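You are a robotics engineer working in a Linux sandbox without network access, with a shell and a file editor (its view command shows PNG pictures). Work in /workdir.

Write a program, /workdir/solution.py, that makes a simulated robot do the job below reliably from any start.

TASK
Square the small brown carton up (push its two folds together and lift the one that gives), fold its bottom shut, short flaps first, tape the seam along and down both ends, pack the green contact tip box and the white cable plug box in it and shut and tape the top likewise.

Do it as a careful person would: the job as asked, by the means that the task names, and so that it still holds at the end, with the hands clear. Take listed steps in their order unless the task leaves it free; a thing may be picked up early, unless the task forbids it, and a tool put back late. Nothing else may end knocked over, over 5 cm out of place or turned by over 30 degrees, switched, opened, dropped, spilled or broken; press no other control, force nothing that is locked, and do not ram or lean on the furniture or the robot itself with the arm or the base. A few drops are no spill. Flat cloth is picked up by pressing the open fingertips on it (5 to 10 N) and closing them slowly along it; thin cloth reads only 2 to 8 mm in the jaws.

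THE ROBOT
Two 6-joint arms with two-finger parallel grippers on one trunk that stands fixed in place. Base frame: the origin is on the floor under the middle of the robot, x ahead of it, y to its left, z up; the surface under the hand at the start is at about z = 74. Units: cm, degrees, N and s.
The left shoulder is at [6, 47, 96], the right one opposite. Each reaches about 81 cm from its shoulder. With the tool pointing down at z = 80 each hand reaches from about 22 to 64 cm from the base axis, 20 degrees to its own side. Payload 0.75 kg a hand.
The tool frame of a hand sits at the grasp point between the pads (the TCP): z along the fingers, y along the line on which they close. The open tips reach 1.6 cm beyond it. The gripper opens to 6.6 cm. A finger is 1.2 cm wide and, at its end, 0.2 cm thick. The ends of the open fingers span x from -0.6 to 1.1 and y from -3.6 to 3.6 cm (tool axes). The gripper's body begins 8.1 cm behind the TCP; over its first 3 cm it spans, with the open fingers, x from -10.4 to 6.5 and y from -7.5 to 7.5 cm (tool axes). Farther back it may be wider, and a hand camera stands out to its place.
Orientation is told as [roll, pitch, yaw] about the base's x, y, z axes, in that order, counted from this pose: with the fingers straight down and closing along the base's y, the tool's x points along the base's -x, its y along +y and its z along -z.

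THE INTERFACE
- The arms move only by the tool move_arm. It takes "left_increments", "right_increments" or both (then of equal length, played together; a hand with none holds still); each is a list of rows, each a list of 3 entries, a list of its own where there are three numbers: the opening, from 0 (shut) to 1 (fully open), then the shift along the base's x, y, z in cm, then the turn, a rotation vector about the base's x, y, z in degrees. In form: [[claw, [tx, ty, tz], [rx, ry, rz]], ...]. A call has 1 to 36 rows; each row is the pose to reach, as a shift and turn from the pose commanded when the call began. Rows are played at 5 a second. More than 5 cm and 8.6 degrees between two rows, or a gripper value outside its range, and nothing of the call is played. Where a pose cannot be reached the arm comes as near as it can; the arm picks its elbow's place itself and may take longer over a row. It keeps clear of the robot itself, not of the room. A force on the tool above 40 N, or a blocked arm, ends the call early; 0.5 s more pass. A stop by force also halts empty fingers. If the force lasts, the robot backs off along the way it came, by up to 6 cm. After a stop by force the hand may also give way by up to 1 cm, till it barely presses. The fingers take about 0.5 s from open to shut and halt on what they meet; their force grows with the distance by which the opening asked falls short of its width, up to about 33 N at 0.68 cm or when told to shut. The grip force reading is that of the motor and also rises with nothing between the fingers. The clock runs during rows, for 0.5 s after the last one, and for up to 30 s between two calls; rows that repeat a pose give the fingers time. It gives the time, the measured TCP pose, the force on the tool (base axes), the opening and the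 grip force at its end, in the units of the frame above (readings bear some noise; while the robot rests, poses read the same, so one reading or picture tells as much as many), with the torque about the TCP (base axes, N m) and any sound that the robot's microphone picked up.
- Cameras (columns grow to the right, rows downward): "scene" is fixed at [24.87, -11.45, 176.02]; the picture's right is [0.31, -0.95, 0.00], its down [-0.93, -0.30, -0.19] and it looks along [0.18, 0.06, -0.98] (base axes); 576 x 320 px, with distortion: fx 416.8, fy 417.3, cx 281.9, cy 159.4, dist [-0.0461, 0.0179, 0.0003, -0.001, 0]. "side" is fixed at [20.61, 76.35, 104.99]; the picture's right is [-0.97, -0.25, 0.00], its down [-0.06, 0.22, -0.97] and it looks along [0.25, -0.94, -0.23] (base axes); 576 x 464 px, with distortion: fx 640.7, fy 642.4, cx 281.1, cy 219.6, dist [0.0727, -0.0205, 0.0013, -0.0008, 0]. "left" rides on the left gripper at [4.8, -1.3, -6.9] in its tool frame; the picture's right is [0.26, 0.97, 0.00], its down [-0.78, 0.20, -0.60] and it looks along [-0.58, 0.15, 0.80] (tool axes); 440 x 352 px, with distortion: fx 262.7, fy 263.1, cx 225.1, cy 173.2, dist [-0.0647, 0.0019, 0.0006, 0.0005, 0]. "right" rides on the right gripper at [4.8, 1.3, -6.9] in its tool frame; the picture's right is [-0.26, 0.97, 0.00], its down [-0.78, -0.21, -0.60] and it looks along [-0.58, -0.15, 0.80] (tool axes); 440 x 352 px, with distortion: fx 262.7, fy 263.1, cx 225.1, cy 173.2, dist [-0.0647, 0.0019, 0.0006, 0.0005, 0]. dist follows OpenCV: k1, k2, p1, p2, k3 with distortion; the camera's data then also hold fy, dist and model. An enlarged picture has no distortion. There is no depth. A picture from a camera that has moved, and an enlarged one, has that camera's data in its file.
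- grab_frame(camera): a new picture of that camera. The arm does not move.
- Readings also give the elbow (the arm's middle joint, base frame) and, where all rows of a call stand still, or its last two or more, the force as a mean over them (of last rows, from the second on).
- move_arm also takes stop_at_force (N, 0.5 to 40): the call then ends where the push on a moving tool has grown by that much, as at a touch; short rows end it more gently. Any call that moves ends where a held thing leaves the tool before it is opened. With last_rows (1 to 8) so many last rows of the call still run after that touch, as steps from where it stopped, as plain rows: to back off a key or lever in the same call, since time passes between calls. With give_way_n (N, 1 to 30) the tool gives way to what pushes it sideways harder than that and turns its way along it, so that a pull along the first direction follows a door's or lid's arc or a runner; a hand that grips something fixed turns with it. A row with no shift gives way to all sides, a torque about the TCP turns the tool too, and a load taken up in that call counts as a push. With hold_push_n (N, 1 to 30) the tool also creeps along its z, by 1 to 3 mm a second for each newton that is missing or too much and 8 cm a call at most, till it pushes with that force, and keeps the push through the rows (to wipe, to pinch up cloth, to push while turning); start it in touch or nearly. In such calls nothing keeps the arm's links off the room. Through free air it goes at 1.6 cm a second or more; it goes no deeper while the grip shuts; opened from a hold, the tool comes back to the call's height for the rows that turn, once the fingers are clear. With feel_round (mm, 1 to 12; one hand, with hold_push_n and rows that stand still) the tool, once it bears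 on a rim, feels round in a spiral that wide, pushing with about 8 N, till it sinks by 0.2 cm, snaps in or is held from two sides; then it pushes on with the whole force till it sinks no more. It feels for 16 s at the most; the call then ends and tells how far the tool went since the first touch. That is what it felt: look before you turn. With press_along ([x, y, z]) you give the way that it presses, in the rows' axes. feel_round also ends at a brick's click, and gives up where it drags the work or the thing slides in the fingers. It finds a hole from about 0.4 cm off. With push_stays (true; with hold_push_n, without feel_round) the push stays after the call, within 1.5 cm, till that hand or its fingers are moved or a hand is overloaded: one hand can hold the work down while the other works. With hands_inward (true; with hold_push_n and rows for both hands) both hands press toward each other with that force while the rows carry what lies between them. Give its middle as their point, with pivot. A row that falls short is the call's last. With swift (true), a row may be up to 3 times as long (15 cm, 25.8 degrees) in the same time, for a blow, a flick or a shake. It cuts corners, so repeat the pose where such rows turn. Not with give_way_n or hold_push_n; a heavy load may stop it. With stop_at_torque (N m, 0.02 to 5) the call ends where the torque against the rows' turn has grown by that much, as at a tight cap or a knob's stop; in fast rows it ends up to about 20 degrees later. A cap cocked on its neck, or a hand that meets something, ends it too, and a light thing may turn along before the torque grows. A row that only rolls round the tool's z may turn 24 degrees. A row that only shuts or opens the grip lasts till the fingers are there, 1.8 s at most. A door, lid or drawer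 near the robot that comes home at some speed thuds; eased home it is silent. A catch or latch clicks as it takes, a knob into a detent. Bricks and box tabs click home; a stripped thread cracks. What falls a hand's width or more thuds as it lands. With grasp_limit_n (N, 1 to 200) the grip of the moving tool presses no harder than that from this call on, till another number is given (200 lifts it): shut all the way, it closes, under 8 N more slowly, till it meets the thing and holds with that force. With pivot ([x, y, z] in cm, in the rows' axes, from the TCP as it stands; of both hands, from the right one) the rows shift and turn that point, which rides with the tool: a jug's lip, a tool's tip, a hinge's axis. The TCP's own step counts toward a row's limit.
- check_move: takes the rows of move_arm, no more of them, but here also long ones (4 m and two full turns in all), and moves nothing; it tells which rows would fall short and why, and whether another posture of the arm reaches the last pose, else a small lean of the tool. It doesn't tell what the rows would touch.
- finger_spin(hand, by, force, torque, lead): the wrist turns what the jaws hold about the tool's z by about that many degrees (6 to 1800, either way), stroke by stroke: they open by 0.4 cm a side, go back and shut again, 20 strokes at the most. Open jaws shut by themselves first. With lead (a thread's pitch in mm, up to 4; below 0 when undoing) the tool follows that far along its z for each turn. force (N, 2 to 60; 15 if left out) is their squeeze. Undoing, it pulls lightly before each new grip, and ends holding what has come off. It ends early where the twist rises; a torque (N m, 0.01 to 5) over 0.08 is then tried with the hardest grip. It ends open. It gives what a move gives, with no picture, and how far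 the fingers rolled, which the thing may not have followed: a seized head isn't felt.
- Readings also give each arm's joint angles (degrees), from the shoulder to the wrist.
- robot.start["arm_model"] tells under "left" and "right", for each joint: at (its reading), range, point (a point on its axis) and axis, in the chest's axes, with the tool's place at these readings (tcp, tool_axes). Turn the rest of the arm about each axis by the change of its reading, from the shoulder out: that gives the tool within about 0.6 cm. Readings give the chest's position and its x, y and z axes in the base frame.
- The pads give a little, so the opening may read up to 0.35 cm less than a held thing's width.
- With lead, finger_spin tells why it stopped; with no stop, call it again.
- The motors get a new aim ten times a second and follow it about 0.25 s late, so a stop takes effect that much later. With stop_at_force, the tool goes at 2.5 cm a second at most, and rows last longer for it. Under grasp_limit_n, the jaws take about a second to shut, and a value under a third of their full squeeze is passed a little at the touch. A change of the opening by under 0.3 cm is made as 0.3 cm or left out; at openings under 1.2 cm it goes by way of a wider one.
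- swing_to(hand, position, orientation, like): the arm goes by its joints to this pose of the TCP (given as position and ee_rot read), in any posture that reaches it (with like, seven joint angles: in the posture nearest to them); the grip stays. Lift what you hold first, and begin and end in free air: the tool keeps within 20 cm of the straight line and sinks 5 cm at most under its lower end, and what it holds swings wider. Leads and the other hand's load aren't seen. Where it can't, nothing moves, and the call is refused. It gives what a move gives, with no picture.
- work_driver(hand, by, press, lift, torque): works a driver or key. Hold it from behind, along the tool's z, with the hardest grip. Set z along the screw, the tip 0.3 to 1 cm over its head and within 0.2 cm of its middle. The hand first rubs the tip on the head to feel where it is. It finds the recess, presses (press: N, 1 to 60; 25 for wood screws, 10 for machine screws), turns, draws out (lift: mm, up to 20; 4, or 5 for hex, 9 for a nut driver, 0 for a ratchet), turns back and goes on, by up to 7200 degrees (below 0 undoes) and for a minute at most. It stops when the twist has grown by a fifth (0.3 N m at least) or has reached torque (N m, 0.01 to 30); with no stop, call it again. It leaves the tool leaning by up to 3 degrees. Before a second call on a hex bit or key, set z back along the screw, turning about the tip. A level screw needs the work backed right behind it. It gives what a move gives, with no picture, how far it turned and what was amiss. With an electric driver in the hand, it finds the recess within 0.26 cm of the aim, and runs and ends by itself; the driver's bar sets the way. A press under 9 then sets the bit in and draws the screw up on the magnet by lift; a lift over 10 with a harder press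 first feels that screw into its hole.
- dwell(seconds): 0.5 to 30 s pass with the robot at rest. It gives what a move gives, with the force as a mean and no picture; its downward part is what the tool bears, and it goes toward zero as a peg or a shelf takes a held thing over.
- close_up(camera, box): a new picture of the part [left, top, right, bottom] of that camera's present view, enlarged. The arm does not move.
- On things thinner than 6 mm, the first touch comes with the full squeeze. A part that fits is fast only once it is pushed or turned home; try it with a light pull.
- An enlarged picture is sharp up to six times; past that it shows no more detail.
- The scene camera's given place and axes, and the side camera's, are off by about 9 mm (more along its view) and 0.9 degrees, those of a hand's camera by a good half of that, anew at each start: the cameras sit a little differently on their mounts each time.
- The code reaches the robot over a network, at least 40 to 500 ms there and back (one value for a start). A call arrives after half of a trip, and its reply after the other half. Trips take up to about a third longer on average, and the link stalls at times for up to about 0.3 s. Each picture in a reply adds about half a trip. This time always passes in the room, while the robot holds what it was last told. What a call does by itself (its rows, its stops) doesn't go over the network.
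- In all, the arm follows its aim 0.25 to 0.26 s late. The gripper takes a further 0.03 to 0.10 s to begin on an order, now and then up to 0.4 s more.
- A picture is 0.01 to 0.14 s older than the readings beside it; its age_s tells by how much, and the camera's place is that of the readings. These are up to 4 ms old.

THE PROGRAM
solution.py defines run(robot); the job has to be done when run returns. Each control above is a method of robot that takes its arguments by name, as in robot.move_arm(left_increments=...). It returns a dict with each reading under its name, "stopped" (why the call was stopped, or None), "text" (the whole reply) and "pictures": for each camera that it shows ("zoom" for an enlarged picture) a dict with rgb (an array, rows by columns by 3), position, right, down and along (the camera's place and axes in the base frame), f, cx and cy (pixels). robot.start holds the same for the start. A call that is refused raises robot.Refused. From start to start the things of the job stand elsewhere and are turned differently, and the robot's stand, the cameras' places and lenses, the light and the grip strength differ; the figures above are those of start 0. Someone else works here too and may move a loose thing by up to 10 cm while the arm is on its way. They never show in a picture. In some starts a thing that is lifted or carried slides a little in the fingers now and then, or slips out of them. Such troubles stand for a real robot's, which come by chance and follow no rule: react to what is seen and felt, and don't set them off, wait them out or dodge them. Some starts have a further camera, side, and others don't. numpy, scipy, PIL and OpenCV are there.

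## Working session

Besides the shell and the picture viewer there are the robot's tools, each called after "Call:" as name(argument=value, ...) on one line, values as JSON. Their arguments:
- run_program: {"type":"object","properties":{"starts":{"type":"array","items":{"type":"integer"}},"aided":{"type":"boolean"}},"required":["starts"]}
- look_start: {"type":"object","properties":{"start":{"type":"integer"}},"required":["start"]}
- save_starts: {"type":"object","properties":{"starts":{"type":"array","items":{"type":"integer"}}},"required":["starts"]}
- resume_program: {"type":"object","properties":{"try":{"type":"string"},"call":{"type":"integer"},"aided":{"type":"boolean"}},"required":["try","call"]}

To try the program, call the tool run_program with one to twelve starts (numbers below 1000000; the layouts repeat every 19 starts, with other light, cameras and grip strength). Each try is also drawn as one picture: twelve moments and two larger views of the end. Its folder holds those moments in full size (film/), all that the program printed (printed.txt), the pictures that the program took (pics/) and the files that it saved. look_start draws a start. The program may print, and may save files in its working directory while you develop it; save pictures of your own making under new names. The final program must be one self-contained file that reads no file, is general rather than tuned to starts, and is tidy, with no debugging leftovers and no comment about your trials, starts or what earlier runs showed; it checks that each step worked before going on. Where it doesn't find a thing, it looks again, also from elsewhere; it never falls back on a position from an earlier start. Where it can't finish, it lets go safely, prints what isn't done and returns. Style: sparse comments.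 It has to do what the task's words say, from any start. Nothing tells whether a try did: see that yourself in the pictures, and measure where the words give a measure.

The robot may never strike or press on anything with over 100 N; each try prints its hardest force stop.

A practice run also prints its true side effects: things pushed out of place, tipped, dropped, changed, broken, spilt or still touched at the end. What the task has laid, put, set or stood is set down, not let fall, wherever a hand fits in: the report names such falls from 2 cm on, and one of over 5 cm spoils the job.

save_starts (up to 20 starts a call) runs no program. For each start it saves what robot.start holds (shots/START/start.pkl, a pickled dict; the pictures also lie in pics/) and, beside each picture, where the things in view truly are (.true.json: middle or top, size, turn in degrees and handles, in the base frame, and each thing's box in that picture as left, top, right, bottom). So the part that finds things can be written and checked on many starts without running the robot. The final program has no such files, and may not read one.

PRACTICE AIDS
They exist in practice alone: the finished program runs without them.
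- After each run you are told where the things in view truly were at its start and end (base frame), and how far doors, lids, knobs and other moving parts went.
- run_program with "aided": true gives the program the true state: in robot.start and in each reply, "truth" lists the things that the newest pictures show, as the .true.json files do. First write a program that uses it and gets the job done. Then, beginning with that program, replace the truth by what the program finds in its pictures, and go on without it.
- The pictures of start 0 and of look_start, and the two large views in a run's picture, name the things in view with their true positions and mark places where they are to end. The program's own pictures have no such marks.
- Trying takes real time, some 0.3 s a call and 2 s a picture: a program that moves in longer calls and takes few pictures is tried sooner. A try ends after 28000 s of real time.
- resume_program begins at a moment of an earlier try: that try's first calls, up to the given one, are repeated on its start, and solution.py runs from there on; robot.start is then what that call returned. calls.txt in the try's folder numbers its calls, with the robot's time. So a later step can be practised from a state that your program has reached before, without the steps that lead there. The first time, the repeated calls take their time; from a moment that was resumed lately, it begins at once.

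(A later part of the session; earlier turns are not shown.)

```bash
cd /workdir && cat src/a_*.py src/b_*.py
```

```text
"""Erect a flat carton, shut and tape its bottom, pack two boxes in it, shut and tape its top.

Units are cm, degrees and N, in the robot's base frame.
"""
import re
from collections import namedtuple
from contextlib import contextmanager, suppress
from copy import copy
from functools import cached_property
from itertools import groupby

import cv2
import numpy as np
from scipy.optimize import least_squares, minimize
from scipy.spatial.transform import Rotation

X, Y, Z = np.eye(3)
DOWN = np.diag([-1.0, 1.0, -1.0])
TABLE = 74.0
PLATFORM_FRONT, PLATFORM_TOP = 18.0, 83.3
TIP, OPEN = 1.6, 6.6
BOARD = 0.35

Pose = namedtuple("Pose", "p R opening q", defaults=[None, None])


class Trouble(Exception):
    """A step did not work."""


@contextmanager
def carrying_on():
    """For a step that is tried again if it does not work."""
    try:
        yield
    except Trouble as trouble:
        print(f"Trying again: {trouble}.")
        log("  RETRY", trouble, '>'.join(f.name for f in traceback.extract_tb(trouble.__traceback__)[1:]))


def vec(*values):
    return np.array(values, float)


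def unit(v):
    return np.asarray(v, float) / np.linalg.norm(v)


def sin(angle):
    return np.sin(np.radians(angle))


def cos(angle):
    return np.cos(np.radians(angle))


def wrap(angle, period=360):
    return (angle + period / 2) % period - period / 2


def heading(angle):
    return vec(cos(angle), sin(angle), 0)


def bearing(v):
    return np.degrees(np.arctan2(v[1], v[0]))


def rot(axis, angle):
    return cv2.Rodrigues(unit(axis) * np.radians(angle))[0]


def from_rotvec(v):
    return cv2.Rodrigues(np.radians(np.asarray(v, float)))[0]


def to_rotvec(R):
    return np.degrees(Rotation.from_matrix(R).as_rotvec())


def aim(azimuth, lean, roll=0):
    """Fingers leaning from straight down toward azimuth; at roll 0 the bracket is on that side."""
    return rot(Z, azimuth) @ rot(Y, -lean) @ DOWN @ rot(Z, roll)


def by_tip(tip, R, opening=None):
    return Pose(tip - TIP * R[:, 2], R, opening)


def by_corner(corner, R, opening=None):
    """Pose with the lower corner of the leaning fingertips at a point."""
    return Pose(corner - R @ vec(1.1, 0, TIP), R, opening)


def shifted(pose, shift, opening=None):
    return Pose(pose.p + shift, pose.R, opening)


def backed(pose, distance, opening=None):
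    return shifted(pose, -distance * pose.R[:, 2], opening)


def steps_between(a, b, speed, turn):
    most = max(np.linalg.norm(b.p - a.p) / speed, np.linalg.norm(to_rotvec(b.R @ a.R.T)) / turn)
    return max(1, int(np.ceil(most - 1e-6)))


def between(a, b, steps):
    turn = to_rotvec(b.R @ a.R.T)
    return [Pose(a.p + (b.p - a.p) * t, from_rotvec(turn * t) @ a.R, b.opening)
            for t in np.arange(1, steps) / steps] + [b]


# ---------------------------------------------------------------- arms

LIMITS = vec([-175, 175], [-104, 70], [2, 162], [-175, 175], [-105, 126], [-175, 175])
UPPER_ARM, FOREARM, WRIST = vec(5.955, 0, 30), 30.0, 20.0
FLANGE = rot(Y, -90) @ DOWN
FRICTION = vec(0.25, 0.95, 0.62, 0.37, 0.42, 0.37)  # degrees that a moving joint trails by
COMPLIANCE = vec(0.31, 0.55, 0.3, 0.78, 0.5, 1.5)  # degrees per N m
SAG = (3.8 * Z, vec(0, 0, -12))
# Outline of the gripper in its tool frame: tips, rail, camera, bracket, motor.
OUTLINE = vec([0, 3.6, 1.6], [0, -3.6, 1.6], [0, 7.5, -8.5], [0, -7.5, -8.5], [0, 7.5, -11],
              [0, -7.5, -11], [6.5, 0, -7], [-10.4, 0, -8.5], [-10.4, 0, -13], [3, 0, -20], [-3, 0, -20])


def leeway(q):
    """How far joints are from their limits and from the straight wrist."""
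    return min((q - LIMITS[:, 0]).min(), (LIMITS[:, 1] - q).min(), 1.5 * (abs(q[4]) - 6))


class Hand:
    """One arm. Poses and joints are the true ones; only `reading` and `command` are the motors'."""

    def __init__(self, name, readings):
        self.name = name
        self.side = 1 if name == "right" else -1
        self.shoulder = vec(*readings["chest position"]) + readings["arm_model"][name]["point"][1]
        self.offsets, self.bias = np.zeros(6), np.zeros(6)
        self.opening, self.push, self.interrupted = OPEN, None, None
        self.free()
        self.read(readings)
        self.lose_command(self.reading)

    def take(self, thing, weight, centre, solid=OUTLINE):
        """Allow from now on for a thing in the fingers, told in the tool's frame."""
        self.busy, self.holds, self.load, self.outline = True, thing, (weight * Z, centre), np.vstack([OUTLINE, solid])

    def free(self):
        self.busy, self.holds, self.load, self.outline = False, None, None, OUTLINE

    def read(self, readings):
        turn = Rotation.from_euler("xyz", readings[self.name + "_ee_rot"], degrees=True)
        self.reading = Pose(vec(*readings[self.name + "_position"]), turn.as_matrix() @ DOWN)
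        self.motors = np.delete(vec(*readings[self.name + "_joint angles"]), 2)
        self.width = readings[self.name + "_grip_width"]

    @property
    def at(self):
        return self.pose_of(self.motors + self.offsets)

    def lose_command(self, guess):
        """The robot has set its commanded pose itself, somewhere near the guess."""
        self.command, self.in_step = guess, False
        self.restart()

    def restart(self):
        """Plan the next move from where the hand is, not from where it was meant to be."""
        self.goal, self.q = self.at, self.motors + self.offsets
        asked = self.solve(self.command, self.motors)
        lag = 0 if asked is None else asked - self.motors - self.bias - self.give(self.q)
        self.lag = np.clip(lag / FRICTION, -1, 1)

    def chain(self, q):
        base = rot(Z, self.side * q[0])
        elbow = self.shoulder + base @ rot(Y, q[1]) @ UPPER_ARM
        forearm = base @ rot(Y, q[1] + q[2] - 90)
        wrist = elbow + FOREARM * forearm[:, 0]
        rolled = forearm @ rot(X, self.side * q[3])
        R = rolled @ rot(Y, q[4]) @ rot(X, self.side * q[5]) @ FLANGE
        axes = [self.side * Z, base[:, 1], base[:, 1], self.side * forearm[:, 0], rolled[:, 1], self.side * R[:, 2]]
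        points = [self.shoulder, self.shoulder, elbow, wrist, wrist, wrist]
        return Pose(wrist + WRIST * R[:, 2], R), np.array(axes), np.array(points)

    def pose_of(self, q):
        return self.chain(q)[0]

    def stretch(self, pose):
        return np.linalg.norm(pose.p - WRIST * pose.R[:, 2] - self.shoulder)

    def off_platform(self, pose):
        points = pose.p + self.outline @ pose.R.T
        return np.maximum(points[:, 0] - PLATFORM_FRONT, points[:, 2] - PLATFORM_TOP).min()

    def postures(self, pose):
        """The joints for a pose, with the wrist bent one way and the other."""
        d = pose.p - WRIST * pose.R[:, 2] - self.shoulder
        length, upper = np.linalg.norm(d), np.linalg.norm(UPPER_ARM)
        if length > upper + FOREARM - 0.05:
            return []
        rise = np.arctan2(d[2], np.hypot(d[0], d[1]))
        up = rise + np.arccos((upper ** 2 + length ** 2 - FOREARM ** 2) / (2 * upper * length))
        down = rise - np.arccos((FOREARM ** 2 + length ** 2 - upper ** 2) / (2 * FOREARM * length))
        q2 = 90 - np.degrees(up + np.arctan2(UPPER_ARM[0], UPPER_ARM[2]))
        q3 = 90 - np.degrees(down) - q2
        M = (rot(Z, bearing(d)) @ rot(Y, q2 + q3 - 90)).T @ pose.R @ FLANGE.T
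        q5 = np.degrees(np.arccos(np.clip(M[0, 0], -1, 1)))
        q1, q4, q6 = self.side * vec(bearing(d), bearing([-M[2, 0], M[1, 0]]), bearing([M[0, 2], M[0, 1]]))
        return [vec(q1, q2, q3, q4, q5, q6), vec(q1, q2, q3, wrap(q4 + 180), -q5, wrap(q6 + 180))]

    def solve(self, pose, near):
        """The joints for a pose, with the wrist bent the same way as in `near`; None if it is too far."""
        options = self.postures(pose)
        return near + wrap(options[int(near[4] < 0)] - near) if options else None

    def plan(self, path):
        """The leeway that a path leaves, and the posture to begin it in."""
        poses = [path[0]] + [p for a, b in zip(path, path[1:]) for p in between(a, b, steps_between(a, b, 3, 6))]
        reach = 8 * min(min(60.3 - self.stretch(pose), self.off_platform(pose) - 1.7) for pose in poses)
        if reach < 0:
            return reach, None
        options = []
        for first in self.postures(path[0]):
            worst, q = min(reach, 25), first
            for pose in poses:
                q = self.solve(pose, q)
                worst = min(worst, leeway(q))
            options.append((worst, first))
        return max(options, key=lambda option: min(option[0], 12) + 4 * (option[1][4] * self.q[4] > 0))

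    def choose(self, paths, enough=10):
        """The first of the paths that suits the arm well, or else the one that suits it best."""
        best, best_margin = None, 0
        for path in paths:
            margin = self.plan(path)[0]
            if margin > enough:
                return path
            if margin > best_margin:
                best, best_margin = path, margin
        if best is None:
            raise Trouble(f"the {self.name} hand cannot reach its work")
        return best

    def lowest(self, pose):
        return pose.p[2] + (self.outline @ pose.R[2]).min()

    def lift(self, q, floor):
        """Postures that go straight up, as far as reach and wrist allow, till the hand is above a height."""
        way, pose = [q], self.pose_of(q)
        while self.lowest(pose) < floor - 0.1:
            pose = shifted(pose, min(floor - self.lowest(pose), 3.5) * Z)
            while self.stretch(pose) > 60.2:
                pose = shifted(pose, unit((self.shoulder - pose.p + WRIST * pose.R[:, 2]) * vec(1, 1, 0)) / 4)
            q = self.solve(pose, way[-1])
            if leeway(q) < min(leeway(way[-1]), 9) or abs(q[3] - way[-1][3]) > 15:
                q[3:] = way[-1][3:]
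            way.append(q)
            pose = self.pose_of(q)
        return way

    def route(self, q, floor, opening=None):
        """Up to the floor, over by the joints, and down to a posture."""
        up, down = self.lift(self.q, floor), self.lift(q, floor)[::-1]
        steps = int(np.abs((down[0] - up[-1]) * vec(1, 1, 1, 0.8, 0.8, 0.6)).max() / 3.5) + 1
        over = np.linspace(up[-1], down[0], steps + 1)[1:-1]
        for joints in over:
            while self.lowest(self.pose_of(joints)) < floor - 1:
                joints[1] -= 0.5
        return ([self.pose_of(joints)._replace(q=joints) for joints in up[1:]]
                + [self.pose_of(joints)._replace(opening=opening, q=joints) for joints in (*over, *down, q, q)])

    def leg(self, target, steps):
        if target.q is None:
            return between(self.goal, target, steps)
        return [self.pose_of(q)._replace(opening=target.opening, q=q) for q in np.linspace(self.q, target.q, steps + 1)[1:]]

    def torques(self, q, force, point):
        pose, axes, points = self.chain(q)
        return (np.cross(pose.p + pose.R @ point - points, force) * axes).sum(axis=1) / 100

    def give(self, q, push=None):
        loads = [load for load in (SAG, self.load, push) if load is not None]
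        return COMPLIANCE * sum(self.torques(q, *load) for load in loads)

    def advance(self, pose, push):
        """Take the pose as the goal; returns the command that allows for the joints' friction and give."""
        q = self.solve(pose, self.q) if pose.q is None else pose.q
        if q is None:
            raise Trouble(f"the {self.name} hand cannot reach {np.round(pose.p)}")
        self.lag = np.clip(self.lag + (q - self.q) / 0.12, -1, 1)
        self.goal, self.q, self.push, self.interrupted = Pose(pose.p, pose.R), q, push, None
        if pose.opening is not None:
            self.opening = pose.opening
        asked = q - self.offsets + self.bias + FRICTION * self.lag + self.give(q, push)
        return self.pose_of(asked)._replace(opening=self.opening)


class Arms:
    def __init__(self, robot):
        self.robot = robot
        self.left, self.right = Hand("left", robot.start), Hand("right", robot.start)
        self.rips = 0

    def call(self, control, **arguments):
        try:
            reply = getattr(self.robot, control)(**arguments)
        except self.robot.Refused as refusal:
            raise Trouble(f"the robot refused a move ({refusal})") from None
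        self.left.read(reply)
        self.right.read(reply)
        self.rips += sum(line.count("rip") for line in reply["text"].splitlines() if line.startswith("heard"))
        return reply

    def rows_for(self, paths, speed, turn, push):
        """Commands for each hand, and for each row the number of the pose that it leads to."""
        rows, numbers = {hand: [hand.command] for hand in paths}, []
        for number in range(max(map(len, paths.values()))):
            targets = {hand: path[min(number, len(path) - 1)] for hand, path in paths.items()}
            steps = max(steps_between(hand.goal, target, speed, turn) for hand, target in targets.items())
            legs = {hand: hand.leg(target, steps) for hand, target in targets.items()}
            for step in range(steps):
                commands = {hand: hand.advance(leg[step], push.get(hand)) for hand, leg in legs.items()}
                parts = max(steps_between(rows[hand][-1], row, 4.8, 8.3) for hand, row in commands.items())
                for hand, row in commands.items():
                    rows[hand] += between(rows[hand][-1], row, parts)
                numbers += [number] * parts
        return {hand: row[1:] for hand, row in rows.items()}, numbers

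    def play(self, rows):
        """One call. If it is cut short harmlessly, returns its last row and whether that row is done with."""
        before = {hand: (hand.reading, hand.width) for hand in (self.left, self.right)}
        reply = self.call("move_arm", **{hand.name + "_increments": [
            [row.opening / OPEN, (row.p - hand.command.p).tolist(), to_rotvec(row.R @ hand.command.R.T).tolist()]
            for row in rows[hand]] for hand in rows})
        short = re.search(r"(\w+) hand out of reach.*?row (\d+).*?short by ([\d.]+)", reply["text"])
        if reply["stopped"]:
            for hand, (reading, _) in before.items():
                if hand not in rows and hand.busy:
                    hand.interrupted = hand.goal
                hand.lose_command(hand.reading if hand in rows else reading)
            for hand, (_, width) in before.items():
                if hand.opening == 0 and hand.width < width / 2 - 0.02:
                    hand.free()
                    raise Trouble("a thing slipped out of the fingers")
            if "left the tool" not in reply["stopped"]:
                raise Trouble("the arm was stopped: " + reply["stopped"])
            return int((re.findall(r"row (\d+)", reply["stopped"]) or [1])[0]) - 1, False
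        last = int(short[2]) - 1 if short else -1
        for hand in rows:
            hand.command = rows[hand][last]
            if short:
                hand.lose_command(hand.command if hand.name != short[1] or float(short[3]) < 1 else hand.reading)
        return (last, True) if short else None

    def move(self, paths, speed=2.5, turn=5.5, push=None):
        """Lead hands through their lists of poses in step, allowing for the forces that they are to push with."""
        paths = {hand: [path] if isinstance(path, Pose) else path for hand, path in paths.items()}
        push = dict(push or {})
        for _ in range(8):
            for hand in (self.left, self.right):
                # A stop of one arm also takes the other's push away.
                if hand.interrupted and hand not in paths:
                    paths[hand], push[hand] = [hand.interrupted], hand.push
            rows, numbers = self.rows_for(paths, speed, turn, push)
            for first in range(0, len(numbers), 36):
                cut = self.play({hand: rows[hand][first:first + 36] for hand in paths})
                if cut:
                    break
            else:
                return
            done = numbers[first + cut[0]] + cut[1]
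            if done > numbers[-1]:
                return
            paths = {hand: path[min(done, len(path) - 1):] for hand, path in paths.items()}
        raise Trouble("the arm cannot follow its path")

    def press(self, poses, push=None, speed=1.2):
        self.move({hand: [pose] * 2 for hand, pose in poses.items()}, speed, push=push)

    def settle(self, *hands, within=0.2):
        """Work off what the hands miss their goals by. For free air only."""
        for _ in range(2):
            off = [hand for hand in hands if np.linalg.norm(hand.at.p - hand.goal.p) > within]
            if not off:
                return
            for hand in off:
                miss = np.clip(hand.q - hand.motors - hand.offsets, -1.5, 1.5)
                hand.bias, hand.q = hand.bias + miss, hand.q - miss
            self.move({hand: [hand.goal] * 2 for hand in off})

    def grip(self, hand, opening):
        self.move({hand: [hand.goal._replace(opening=opening)] * 4})
        return hand.width

    def swing(self, hand, q):
        """Go by the robot's own joint move, after which the commanded pose is known exactly."""
        pose = hand.pose_of(q - hand.offsets + hand.give(q))
        angles = Rotation.from_matrix(pose.R @ DOWN.T).as_euler("xyz", degrees=True)
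        reply = self.call("swing_to", hand=hand.name, position=pose.p.tolist(), orientation=angles.tolist(),
                          like=np.insert(q - hand.offsets, 2, 0).tolist())
        if reply["stopped"]:
            hand.lose_command(hand.reading)
        else:
            hand.command, hand.in_step = pose, True
            hand.restart()

    def flip_wrist(self, hand, q, floor):
        """Plain moves do not get through the straight wrist, so swing through it, high up at the robot's side."""
        straight = vec(0, -30, 100, (hand.q[3] + q[3]) / 2, 14 * np.sign(hand.q[4]), (hand.q[5] + q[5]) / 2)
        self.move({hand: hand.route(straight, floor)}, 4, 7.5)
        self.swing(hand, straight * vec(1, 1, 1, 1, -1, 1))

    def travel(self, paths, floor):
        """Bring hands to the beginning of their paths, in postures that suit all of the path."""
        routes = {}
        for hand, path in paths.items():
            path = [path] if isinstance(path, Pose) else path
            if np.abs(hand.motors + hand.offsets - hand.q).max() > 20:
                hand.restart()
            q = hand.plan(path)[1]
            if q is None:
                raise Trouble(f"the {hand.name} hand cannot reach {np.round(path[0].p)}")
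            if q[4] * hand.q[4] < 0:
                self.flip_wrist(hand, q, floor)
            routes[hand], hand.bias = hand.route(q, floor, path[0].opening), np.zeros(6)
        self.move(routes, 4, 7.5)
        for hand, route in routes.items():
            if not hand.in_step:
                with suppress(Trouble):
                    self.swing(hand, route[-1].q)
```

```bash
cd /workdir && cat src/c_*.py
```

```text
# ---------------------------------------------------------------- seeing

PER_CM = 3
MAP = np.dstack(np.meshgrid(np.arange(10, 85, 1 / PER_CM), np.arange(-95, 55, 1 / PER_CM), 0, indexing="ij"))


def block(x, y, z):
    return vec(*[(i, j, k) for i in x for j in y for k in z])


def drum(radius, z):
    return vec(*[radius * heading(angle) + k * Z for angle in range(0, 360, 15) for k in z])


def footprint(solids, border=0.0, origin=MAP[0, 0], shape=MAP.shape[:2]):
    """Mask on the map of convex solids seen from above."""
    mask = np.zeros(shape, np.uint8)
    for corners in solids:
        pixels = (corners - origin)[:, 1::-1] * PER_CM * 16
        cv2.fillConvexPoly(mask, cv2.convexHull(pixels.astype(np.int32)), 1, shift=4)
    return cv2.distanceTransform(1 - mask, cv2.DIST_L2, 3) <= border * PER_CM


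def stencil(solids, border=0.0):
    """Footprint about the origin, to be slid over the map."""
    reach = int(np.linalg.norm(np.vstack(solids)[:, :2], axis=1).max() + border + 1)
    return footprint(solids, border, vec(-reach, -reach, 0), (2 * reach * PER_CM + 1,) * 2)


def share(mask, shape):
    """For each place on the map, how much of the stencil the mask covers."""
    return cv2.filter2D(mask.astype(np.float32), -1, (shape / shape.sum()).astype(np.float32), borderType=cv2.BORDER_CONSTANT)


class View:
    """A picture and the place of the camera that took it."""

    def __init__(self, picture):
        self.rgb = picture["rgb"]
        self.axes = np.column_stack([picture[k] for k in ("right", "down", "along")])
        self.position = vec(*picture["position"])
        self.focal = vec(picture["f"], picture.get("fy") or picture["f"])
        self.middle = vec(picture["cx"], picture["cy"])
        self.bend = np.zeros(5) if picture.get("dist") is None else vec(*picture["dist"])
        self.size = self.rgb.shape[1::-1]

    @cached_property
    def colours(self):
        return Colours(self.rgb)

    def moved(self, R, position):
        view = copy(self)
        view.axes, view.position = R @ self.axes, position
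        return view

    def slopes_of(self, points):
        local = (points - self.position) @ self.axes
        return local[..., :2] / np.maximum(local[..., 2:], 1)

    def slopes_at(self, pixels):
        flat = (pixels - self.middle) / self.focal
        return cv2.undistortPoints(flat.reshape(-1, 1, 2), np.eye(3), self.bend).reshape(flat.shape)

    def project(self, points):
        flat = self.slopes_of(points)
        r2 = np.minimum((flat ** 2).sum(axis=-1, keepdims=True), 2)
        return self.middle + self.focal * flat * (1 + self.bend[0] * r2 + self.bend[1] * r2 ** 2)

    def scale(self, point):
        return self.focal[0] / max((point - self.position) @ self.axes[:, 2], 1)

    def from_above(self, height):
        """Colours of the picture, laid out on the map at this height."""
        return Colours(sample(self.rgb, self.project(MAP + height * Z)))

    def fill(self, solids):
        """Mask of convex solids, each given by its corners."""
        mask = np.zeros(self.size[::-1], np.uint8)
        for corners in solids:
            cv2.fillConvexPoly(mask, cv2.convexHull((self.project(corners) * 16).astype(np.int32)), 1, shift=4)
        return mask > 0

    def agreement(self, thing, place):
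        """Grows with how much of a thing's colour its outline takes in, and falls with the bare table in it."""
        inside = self.fill(thing.at(place))
        return int(getattr(self.colours, thing.colour)[inside].sum()) - 3 * int(self.colours.blue[inside].sum())

    def match(self, solids, rays):
        """For each ray, the two corners (numbered through all solids) of the outline's nearest side."""
        gaps, ends, first = [], [], 0
        for corners in solids:
            seen = self.slopes_of(corners)
            hull = cv2.convexHull(seen.astype(np.float32), returnPoints=False)[:, 0]
            sides = np.column_stack([hull, np.roll(hull, -1)])
            normals = (seen[sides[:, 1]] - seen[hull])[:, ::-1] * vec(1, -1)
            outside = (rays @ normals.T - (seen[hull] * normals).sum(axis=1)) / np.linalg.norm(normals, axis=1)
            gaps.append(outside.max(axis=1))
            ends.append(first + sides[outside.argmax(axis=1)])
            first += len(corners)
        return np.array(ends)[np.argmin(gaps, axis=0), np.arange(len(rays))]

    def misses(self, solids, rays, ends):
        """How far the rays pass outside their sides of the outline, in units of what can be expected."""
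        corners = np.vstack(solids)
        a, b = self.slopes_of(corners)[ends.T]
        normals = (b - a)[:, ::-1] * vec(1, -1)
        depth = np.linalg.norm(corners[ends].mean(axis=1) - self.position, axis=1)
        return ((rays - a) * normals).sum(axis=1) / np.linalg.norm(normals, axis=1) / np.hypot(0.6 / self.focal[0], 0.08 / depth)

    def rim(self, colour, solids, slack):
        """Rays to where a thing of that colour, near these solids, borders on the table."""
        scale = self.scale(solids[0].mean(axis=0))
        core, middle = self.fill(solids), self.project(np.vstack(solids).mean(axis=0))
        near = cv2.distanceTransform((~core).astype(np.uint8), cv2.DIST_L2, 3) < slack * scale
        parts = [part for part in blobs(closed(getattr(self.colours, colour) & near, 5))
                 if (part & core).sum() > 0.1 * part.sum() > 0.6 * scale ** 2]
        steps = np.linspace(-4, 4, 17)
        found = [np.zeros((0, 2))]
        for part in parts:
            line = max(cv2.findContours(part.astype(np.uint8), cv2.RETR_EXTERNAL, cv2.CHAIN_APPROX_NONE)[0], key=len)
            line = line[:, 0].astype(float)
            out = (np.roll(line, -4, axis=0) - np.roll(line, 4, axis=0))[:, ::-1] * vec(-1, 1)
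            out /= np.linalg.norm(out, axis=1, keepdims=True) + 1e-9
            across = line[:, None] + steps[:, None] * out[:, None]
            hues = sample(self.colours.hue, across)
            contrast = np.median(self.colours.hue[part], axis=0) - hues[:, -1]
            share = np.einsum("nsc,nc->ns", hues - hues[:, -1:], contrast) / ((contrast ** 2).sum(axis=1)[:, None] + 1e-9)
            crossing = np.clip(2 * np.maximum.accumulate(share[:, ::-1], axis=1) - 0.5, 0, 1).sum(axis=1) / 2
            on_table = sample(self.colours.blue.astype(np.float32), across[:, -1:])[:, 0] > 0.9
            outer = ((line - middle) * out).sum(axis=1) > 0
            found.append((line + (crossing - 4.25)[:, None] * out)[on_table & outer & (crossing > 1) & (crossing < 7.5)])
        found = np.vstack(found)
        return self.slopes_at(found[::max(4, int(1.5 * scale))]) if len(found) > 15 else np.zeros((0, 2))


def sample(image, pixels):
    return cv2.remap(image, pixels.astype(np.float32), None, cv2.INTER_LINEAR)


class Colours:
    """Masks of the colours, with the light balanced on the blue table top."""

    def __init__(self, rgb):
        smooth = cv2.GaussianBlur(rgb.astype(np.float32), (0, 0), 0.8)
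        r, g, b = cv2.split(smooth)
        table = smooth[(b > 1.35 * r + 8) & (b > 1.1 * g) & (b < 1.6 * g)]
        if len(table) > 1000:
            smooth *= np.float32([89, 120, 156]) / np.median(table, axis=0)
            r, g, b = cv2.split(smooth)
        self.warmth = warmth = (r - b) / (r + b + 20)
        redness = (r - g) / (r + g + 20)
        self.hue = smooth / (r + g + b + 10)[..., None]
        self.light = np.maximum(np.maximum(r, g), b)
        self.green = (g - np.maximum(r, b)) / (g + 20) > 0.08
        self.blue = (warmth < -0.13) & (b > g) & (b > 55)
        self.red = (redness > 0.18) & (g - b < 0.22 * (r - g))
        self.orange = (warmth > 0.37) & (redness > 0.1) & ~self.red
        self.fiery = self.red | self.orange
        self.brown = (warmth > 0.13) & (warmth < 0.4) & (redness > 0.03) & (r > 55) & ~self.red
        self.white = (np.abs(warmth) < 0.1) & (self.light > 150) & ~self.green


def blobs(mask, clean=3):
    """Masks of the connected parts, largest first."""
    mask = cv2.morphologyEx(mask.astype(np.uint8), cv2.MORPH_OPEN, np.ones((clean, clean), np.uint8))
    _, labels, stats, _ = cv2.connectedComponentsWithStats(mask)
    return [labels == 1 + i for i in np.argsort(-stats[1:, cv2.CC_STAT_AREA])[:20]]


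def closed(mask, size):
    disc = cv2.getStructuringElement(cv2.MORPH_ELLIPSE, (size, size))
    return cv2.morphologyEx(mask.astype(np.uint8), cv2.MORPH_CLOSE, disc) > 0


def on_table(place, height=0.0):
    return vec(place[0], place[1], TABLE + height)


class Thing:
    """Something made of convex solids. Its place is x, y and yaw, then any angles that its shape has."""

    def __init__(self, name, colour, *solids):
        self.name, self.colour, self.solids = name, colour, solids
        self.size = np.ptp(np.vstack(solids), axis=0)

    def shape(self):
        return self.solids

    def at(self, place):
        return [corners @ rot(Z, place[2]).T + on_table(place) for corners in self.shape(*place[3:])]


class Box(Thing):
    def __init__(self, name, colour, length, width, height):
        super().__init__(name, colour, block((-length / 2, length / 2), (-width / 2, width / 2), (0, height)))

    def roll_over(self):
        self.__init__(self.name, self.colour, *self.size[[0, 2, 1]])


def turned(corners, axis, angle, about):
    return (corners - about) @ rot(axis, angle).T + about


class Sleeve(Thing):
    """The carton lying on a long wall, from flat to square; its place is the middle of that wall."""

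    def shape(self, angle=2):
        bottom, right, left, top, near_fold, far_fold = self.solids
        shift = 17 * vec(cos(angle) - cos(2), 0, sin(angle) - sin(2))
        return (bottom, turned(right, -Y, angle - 2, vec(12.15, 0, BOARD)), turned(left, -Y, angle - 2, vec(-11.95, 0, BOARD)),
                top + shift, near_fold, far_fold + shift)


class Carton(Thing):
    """The standing carton; x runs along it to the robot's right, y across it away from the robot."""

    def shape(self, skew, far, near, short):
        top = self.size[2] * Z
        long_flap, short_flap = block((-11.85, 11.85), (8.5, 8.85), (0, 8.5)), block((12, 12.35), (-8.3, 8.3), (0, 8.3))
        flaps = [turned(long_flap, X, far, 8.5 * Y), turned(long_flap, X, near, 8.5 * Y) * vec(1, -1, 1),
                 turned(short_flap, -Y, short, 12 * X), turned(short_flap, -Y, short, 12 * X) * vec(-1, 1, 1)]
        shear = np.eye(3) + sin(skew) * np.outer(Y, X)
        return [self.solids[0] @ shear] + [(flap + top) @ shear for flap in flaps]


def panel(x, half, z):
    return vec(*[(i, j, h + k) for i, h in zip(x, z) for j in (-half, half) for k in (0, BOARD)])


FLAT = Sleeve("flat carton", "brown",
              panel((-11.65, 12), 13.65, (0, 0)), panel((12.3, 28.7), 13.37, (0, 0.6)),
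              panel((-11.7, 4.7), 13.37, (0.3, 0.95)), panel((5, 28.92), 13.73, (0.95, 1)),
              block((-12.07, 0), (-5, 5), (0, 0.67)), block((17, 29.32), (-5, 5), (0.6, 1.35)))
UPTURNED = Carton("carton", "brown", block((-12.35, 12.35), (-8.85, 8.85), (0, 18.65)))
UPRIGHT = Carton("carton", "brown", block((-12.35, 12.35), (-8.85, 8.85), (0, 10.25)))
GREEN_BOX = Box("green contact tip box", "green", 9.92, 4.96, 3.48)
WHITE_BOX = Box("white cable plug box", "white", 12.54, 5.58, 4.5)
GUN = Thing("tape gun", "fiery", drum(5.3, (0.5, 5.3)), block((-18.4, -5.6), (-3.9, -1.7), (1.2, 4.6)))


def fit_outlines(scene, start, spread, colours, slack):
    """Settings for which the outlines of the solids lie on the rims seen.

    scene(settings) gives a list of views and, for each colour, a list of solids.
    Returns the settings, how unsure each is, and the share of the rims that fit.
    """
    def misses(x):
        views, models = scene(x)
        return np.concatenate([(x - start) / spread] + [views[i].misses(models[k], rays, ends[i, k]) for (i, k), rays in rims.items()])

    def weighed(x):
        found = misses(x)
        found[len(x):] *= np.sqrt(1 / (1 + (found[len(x):] / width) ** 2))
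        return found

    x, rims = start, {}
    for width in (12, 6, 3, 2, 2):
        views, models = scene(x)
        if width in (12, 3):
            rims = {(i, k): view.rim(colour, model, slack if width == 12 else 1.5)
                    for i, view in enumerate(views) for k, (colour, model) in enumerate(zip(colours, models))}
            rims = {key: rays for key, rays in rims.items() if len(rays)}
        ends = {(i, k): views[i].match(models[k], rays) for (i, k), rays in rims.items()}
        fit = least_squares(weighed, x, max_nfev=8)
        x = fit.x
    fitting = np.abs(misses(x)[len(x):]) < 3
    return x, np.sqrt(np.diag(np.linalg.inv(fit.jac.T @ fit.jac))), fitting.sum() / (len(fitting) + 1)


def spot(view, thing, yaws, shoulder, near, within):
    """Rough place of a thing, where a patch of its colour and shape lies on the table."""
    angles = () if near is None else near[3:]
    height = np.vstack(thing.shape(*angles))[:, 2].max()
    colours = view.from_above(TABLE + max(0.6 * height, height - 2))
    inside = getattr(colours, thing.colour)
    if isinstance(thing, Carton):
        inside = footprint([MAP[part] for part in blobs(closed(inside, 9), 1)])
    best, top = None, 0.55
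    for yaw in yaws if not isinstance(thing, Carton) else near[2] + vec(*yaws):
        solids = thing.at((0, 0, yaw, *angles))
        around = stencil(solids, 2.5)
        core = np.pad(stencil(solids), (len(around) - len(stencil(solids))) // 2)
        score = share(inside, core) + share(0.4 * colours.blue - 0.6 * inside, around & ~core)
        score[np.linalg.norm(MAP[..., :2] - shoulder[:2], axis=2) > 85] = 0
        if near is not None:
            score[np.linalg.norm(MAP[..., :2] - near[:2], axis=2) > within] = 0
        if score.max() > top:
            best, top = vec(*MAP.reshape(-1, 3)[score.argmax()][:2], yaw, *angles), score.max()
    return best


class Eyes:
    """The cameras, placed where they truly are."""

    def __init__(self, arms):
        self.arms = arms
        self.corrections = {name: np.zeros(6) for name in ("left", "right", "scene")}
        self.calibrated = False
        self.overhead = "scene", View(arms.robot.start["pictures"]["scene"]), None

    def shoot(self, camera, box=None):
        """A view as the robot reports it, with the joints of the arm that carries the camera."""
        if box is None:
            picture = self.arms.robot.grab_frame(camera=camera)["pictures"][camera]
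        else:
            picture = self.arms.robot.close_up(camera=camera, box=box)["pictures"]["zoom"]
        view, hand = View(picture), getattr(self.arms, camera, None)
        if hand is None:
            return camera, view, None
        tool = hand.reading
        return camera, view.moved(tool.R.T, (view.position - tool.p) @ tool.R), hand.motors

    def place(self, shot):
        camera, view, motors = shot
        correction = self.corrections[camera]
        view = view.moved(from_rotvec(correction[:3]), view.position + correction[3:])
        if motors is None:
            return view
        hand = getattr(self.arms, camera)
        tool = hand.pose_of(motors + hand.offsets)
        return view.moved(tool.R, tool.p + tool.R @ view.position)

    def view(self, camera):
        return self.place(self.shoot(camera))

    def shoot_round(self, solids, border=5.0):
        """An enlarged overhead picture of these solids."""
        whole, corners = self.place(self.overhead), np.vstack(solids)
        pixels = whole.project(corners)
        border *= whole.scale(corners.mean(axis=0))
        low = np.clip(pixels.min(axis=0) - border, 0, vec(*whole.size) - 30)
        high = np.clip(pixels.max(axis=0) + border, low + 30, whole.size)
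        return self.shoot("scene", [int(v) for v in (*low, *high)])

    def locate(self, thing, guess, views):
        """Exact place of a thing that lies near the guess, or None."""
        spread = vec(3, 3, 12, 12, 12, 12, 12)[:len(guess)]
        place, unsure, fitting = fit_outlines(lambda x: (views, [thing.at(x)]), guess, spread, [thing.colour], 3)
        good = fitting > (0.7 if self.calibrated else 0.35) and unsure[:2].max() < 0.2 and unsure[2] < 1.5
        return place if good else None

    def calibrate(self, shots, places):
        """Find the joint offsets and camera mounts that explain all outlines of the things at once."""
        def scene(x):
            self.arms.left.offsets, self.arms.right.offsets = x[:6], x[6:12]
            self.corrections = dict(zip(self.corrections, x[12:30].reshape(3, 6)))
            return [self.place(shot) for shot in shots], [thing.at(p) for thing, p in zip(places, x[30:].reshape(-1, 3))]

        spread = np.concatenate([[0.3, 0.25, 0.25, 1, 0.75, 1] * 2, [0.15, 0.15, 0.15, 0.12, 0.12, 0.2] * 2,
                                 [0.25, 0.25, 0.25, 0.25, 0.25, 0.45], [10] * 3 * len(places)])
        x, unsure, fitting = fit_outlines(scene, np.concatenate([np.zeros(30), *places.values()]), spread,
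                                          [thing.colour for thing in places], 5)
        scene(x)
        places.update(zip(places, x[30:].reshape(-1, 3)))
        self.calibrated = fitting > 0.93 and unsure[[0, 1, 2, 3, 4, 6, 7, 8, 9, 10]].max() < 0.2
        return self.calibrated
```

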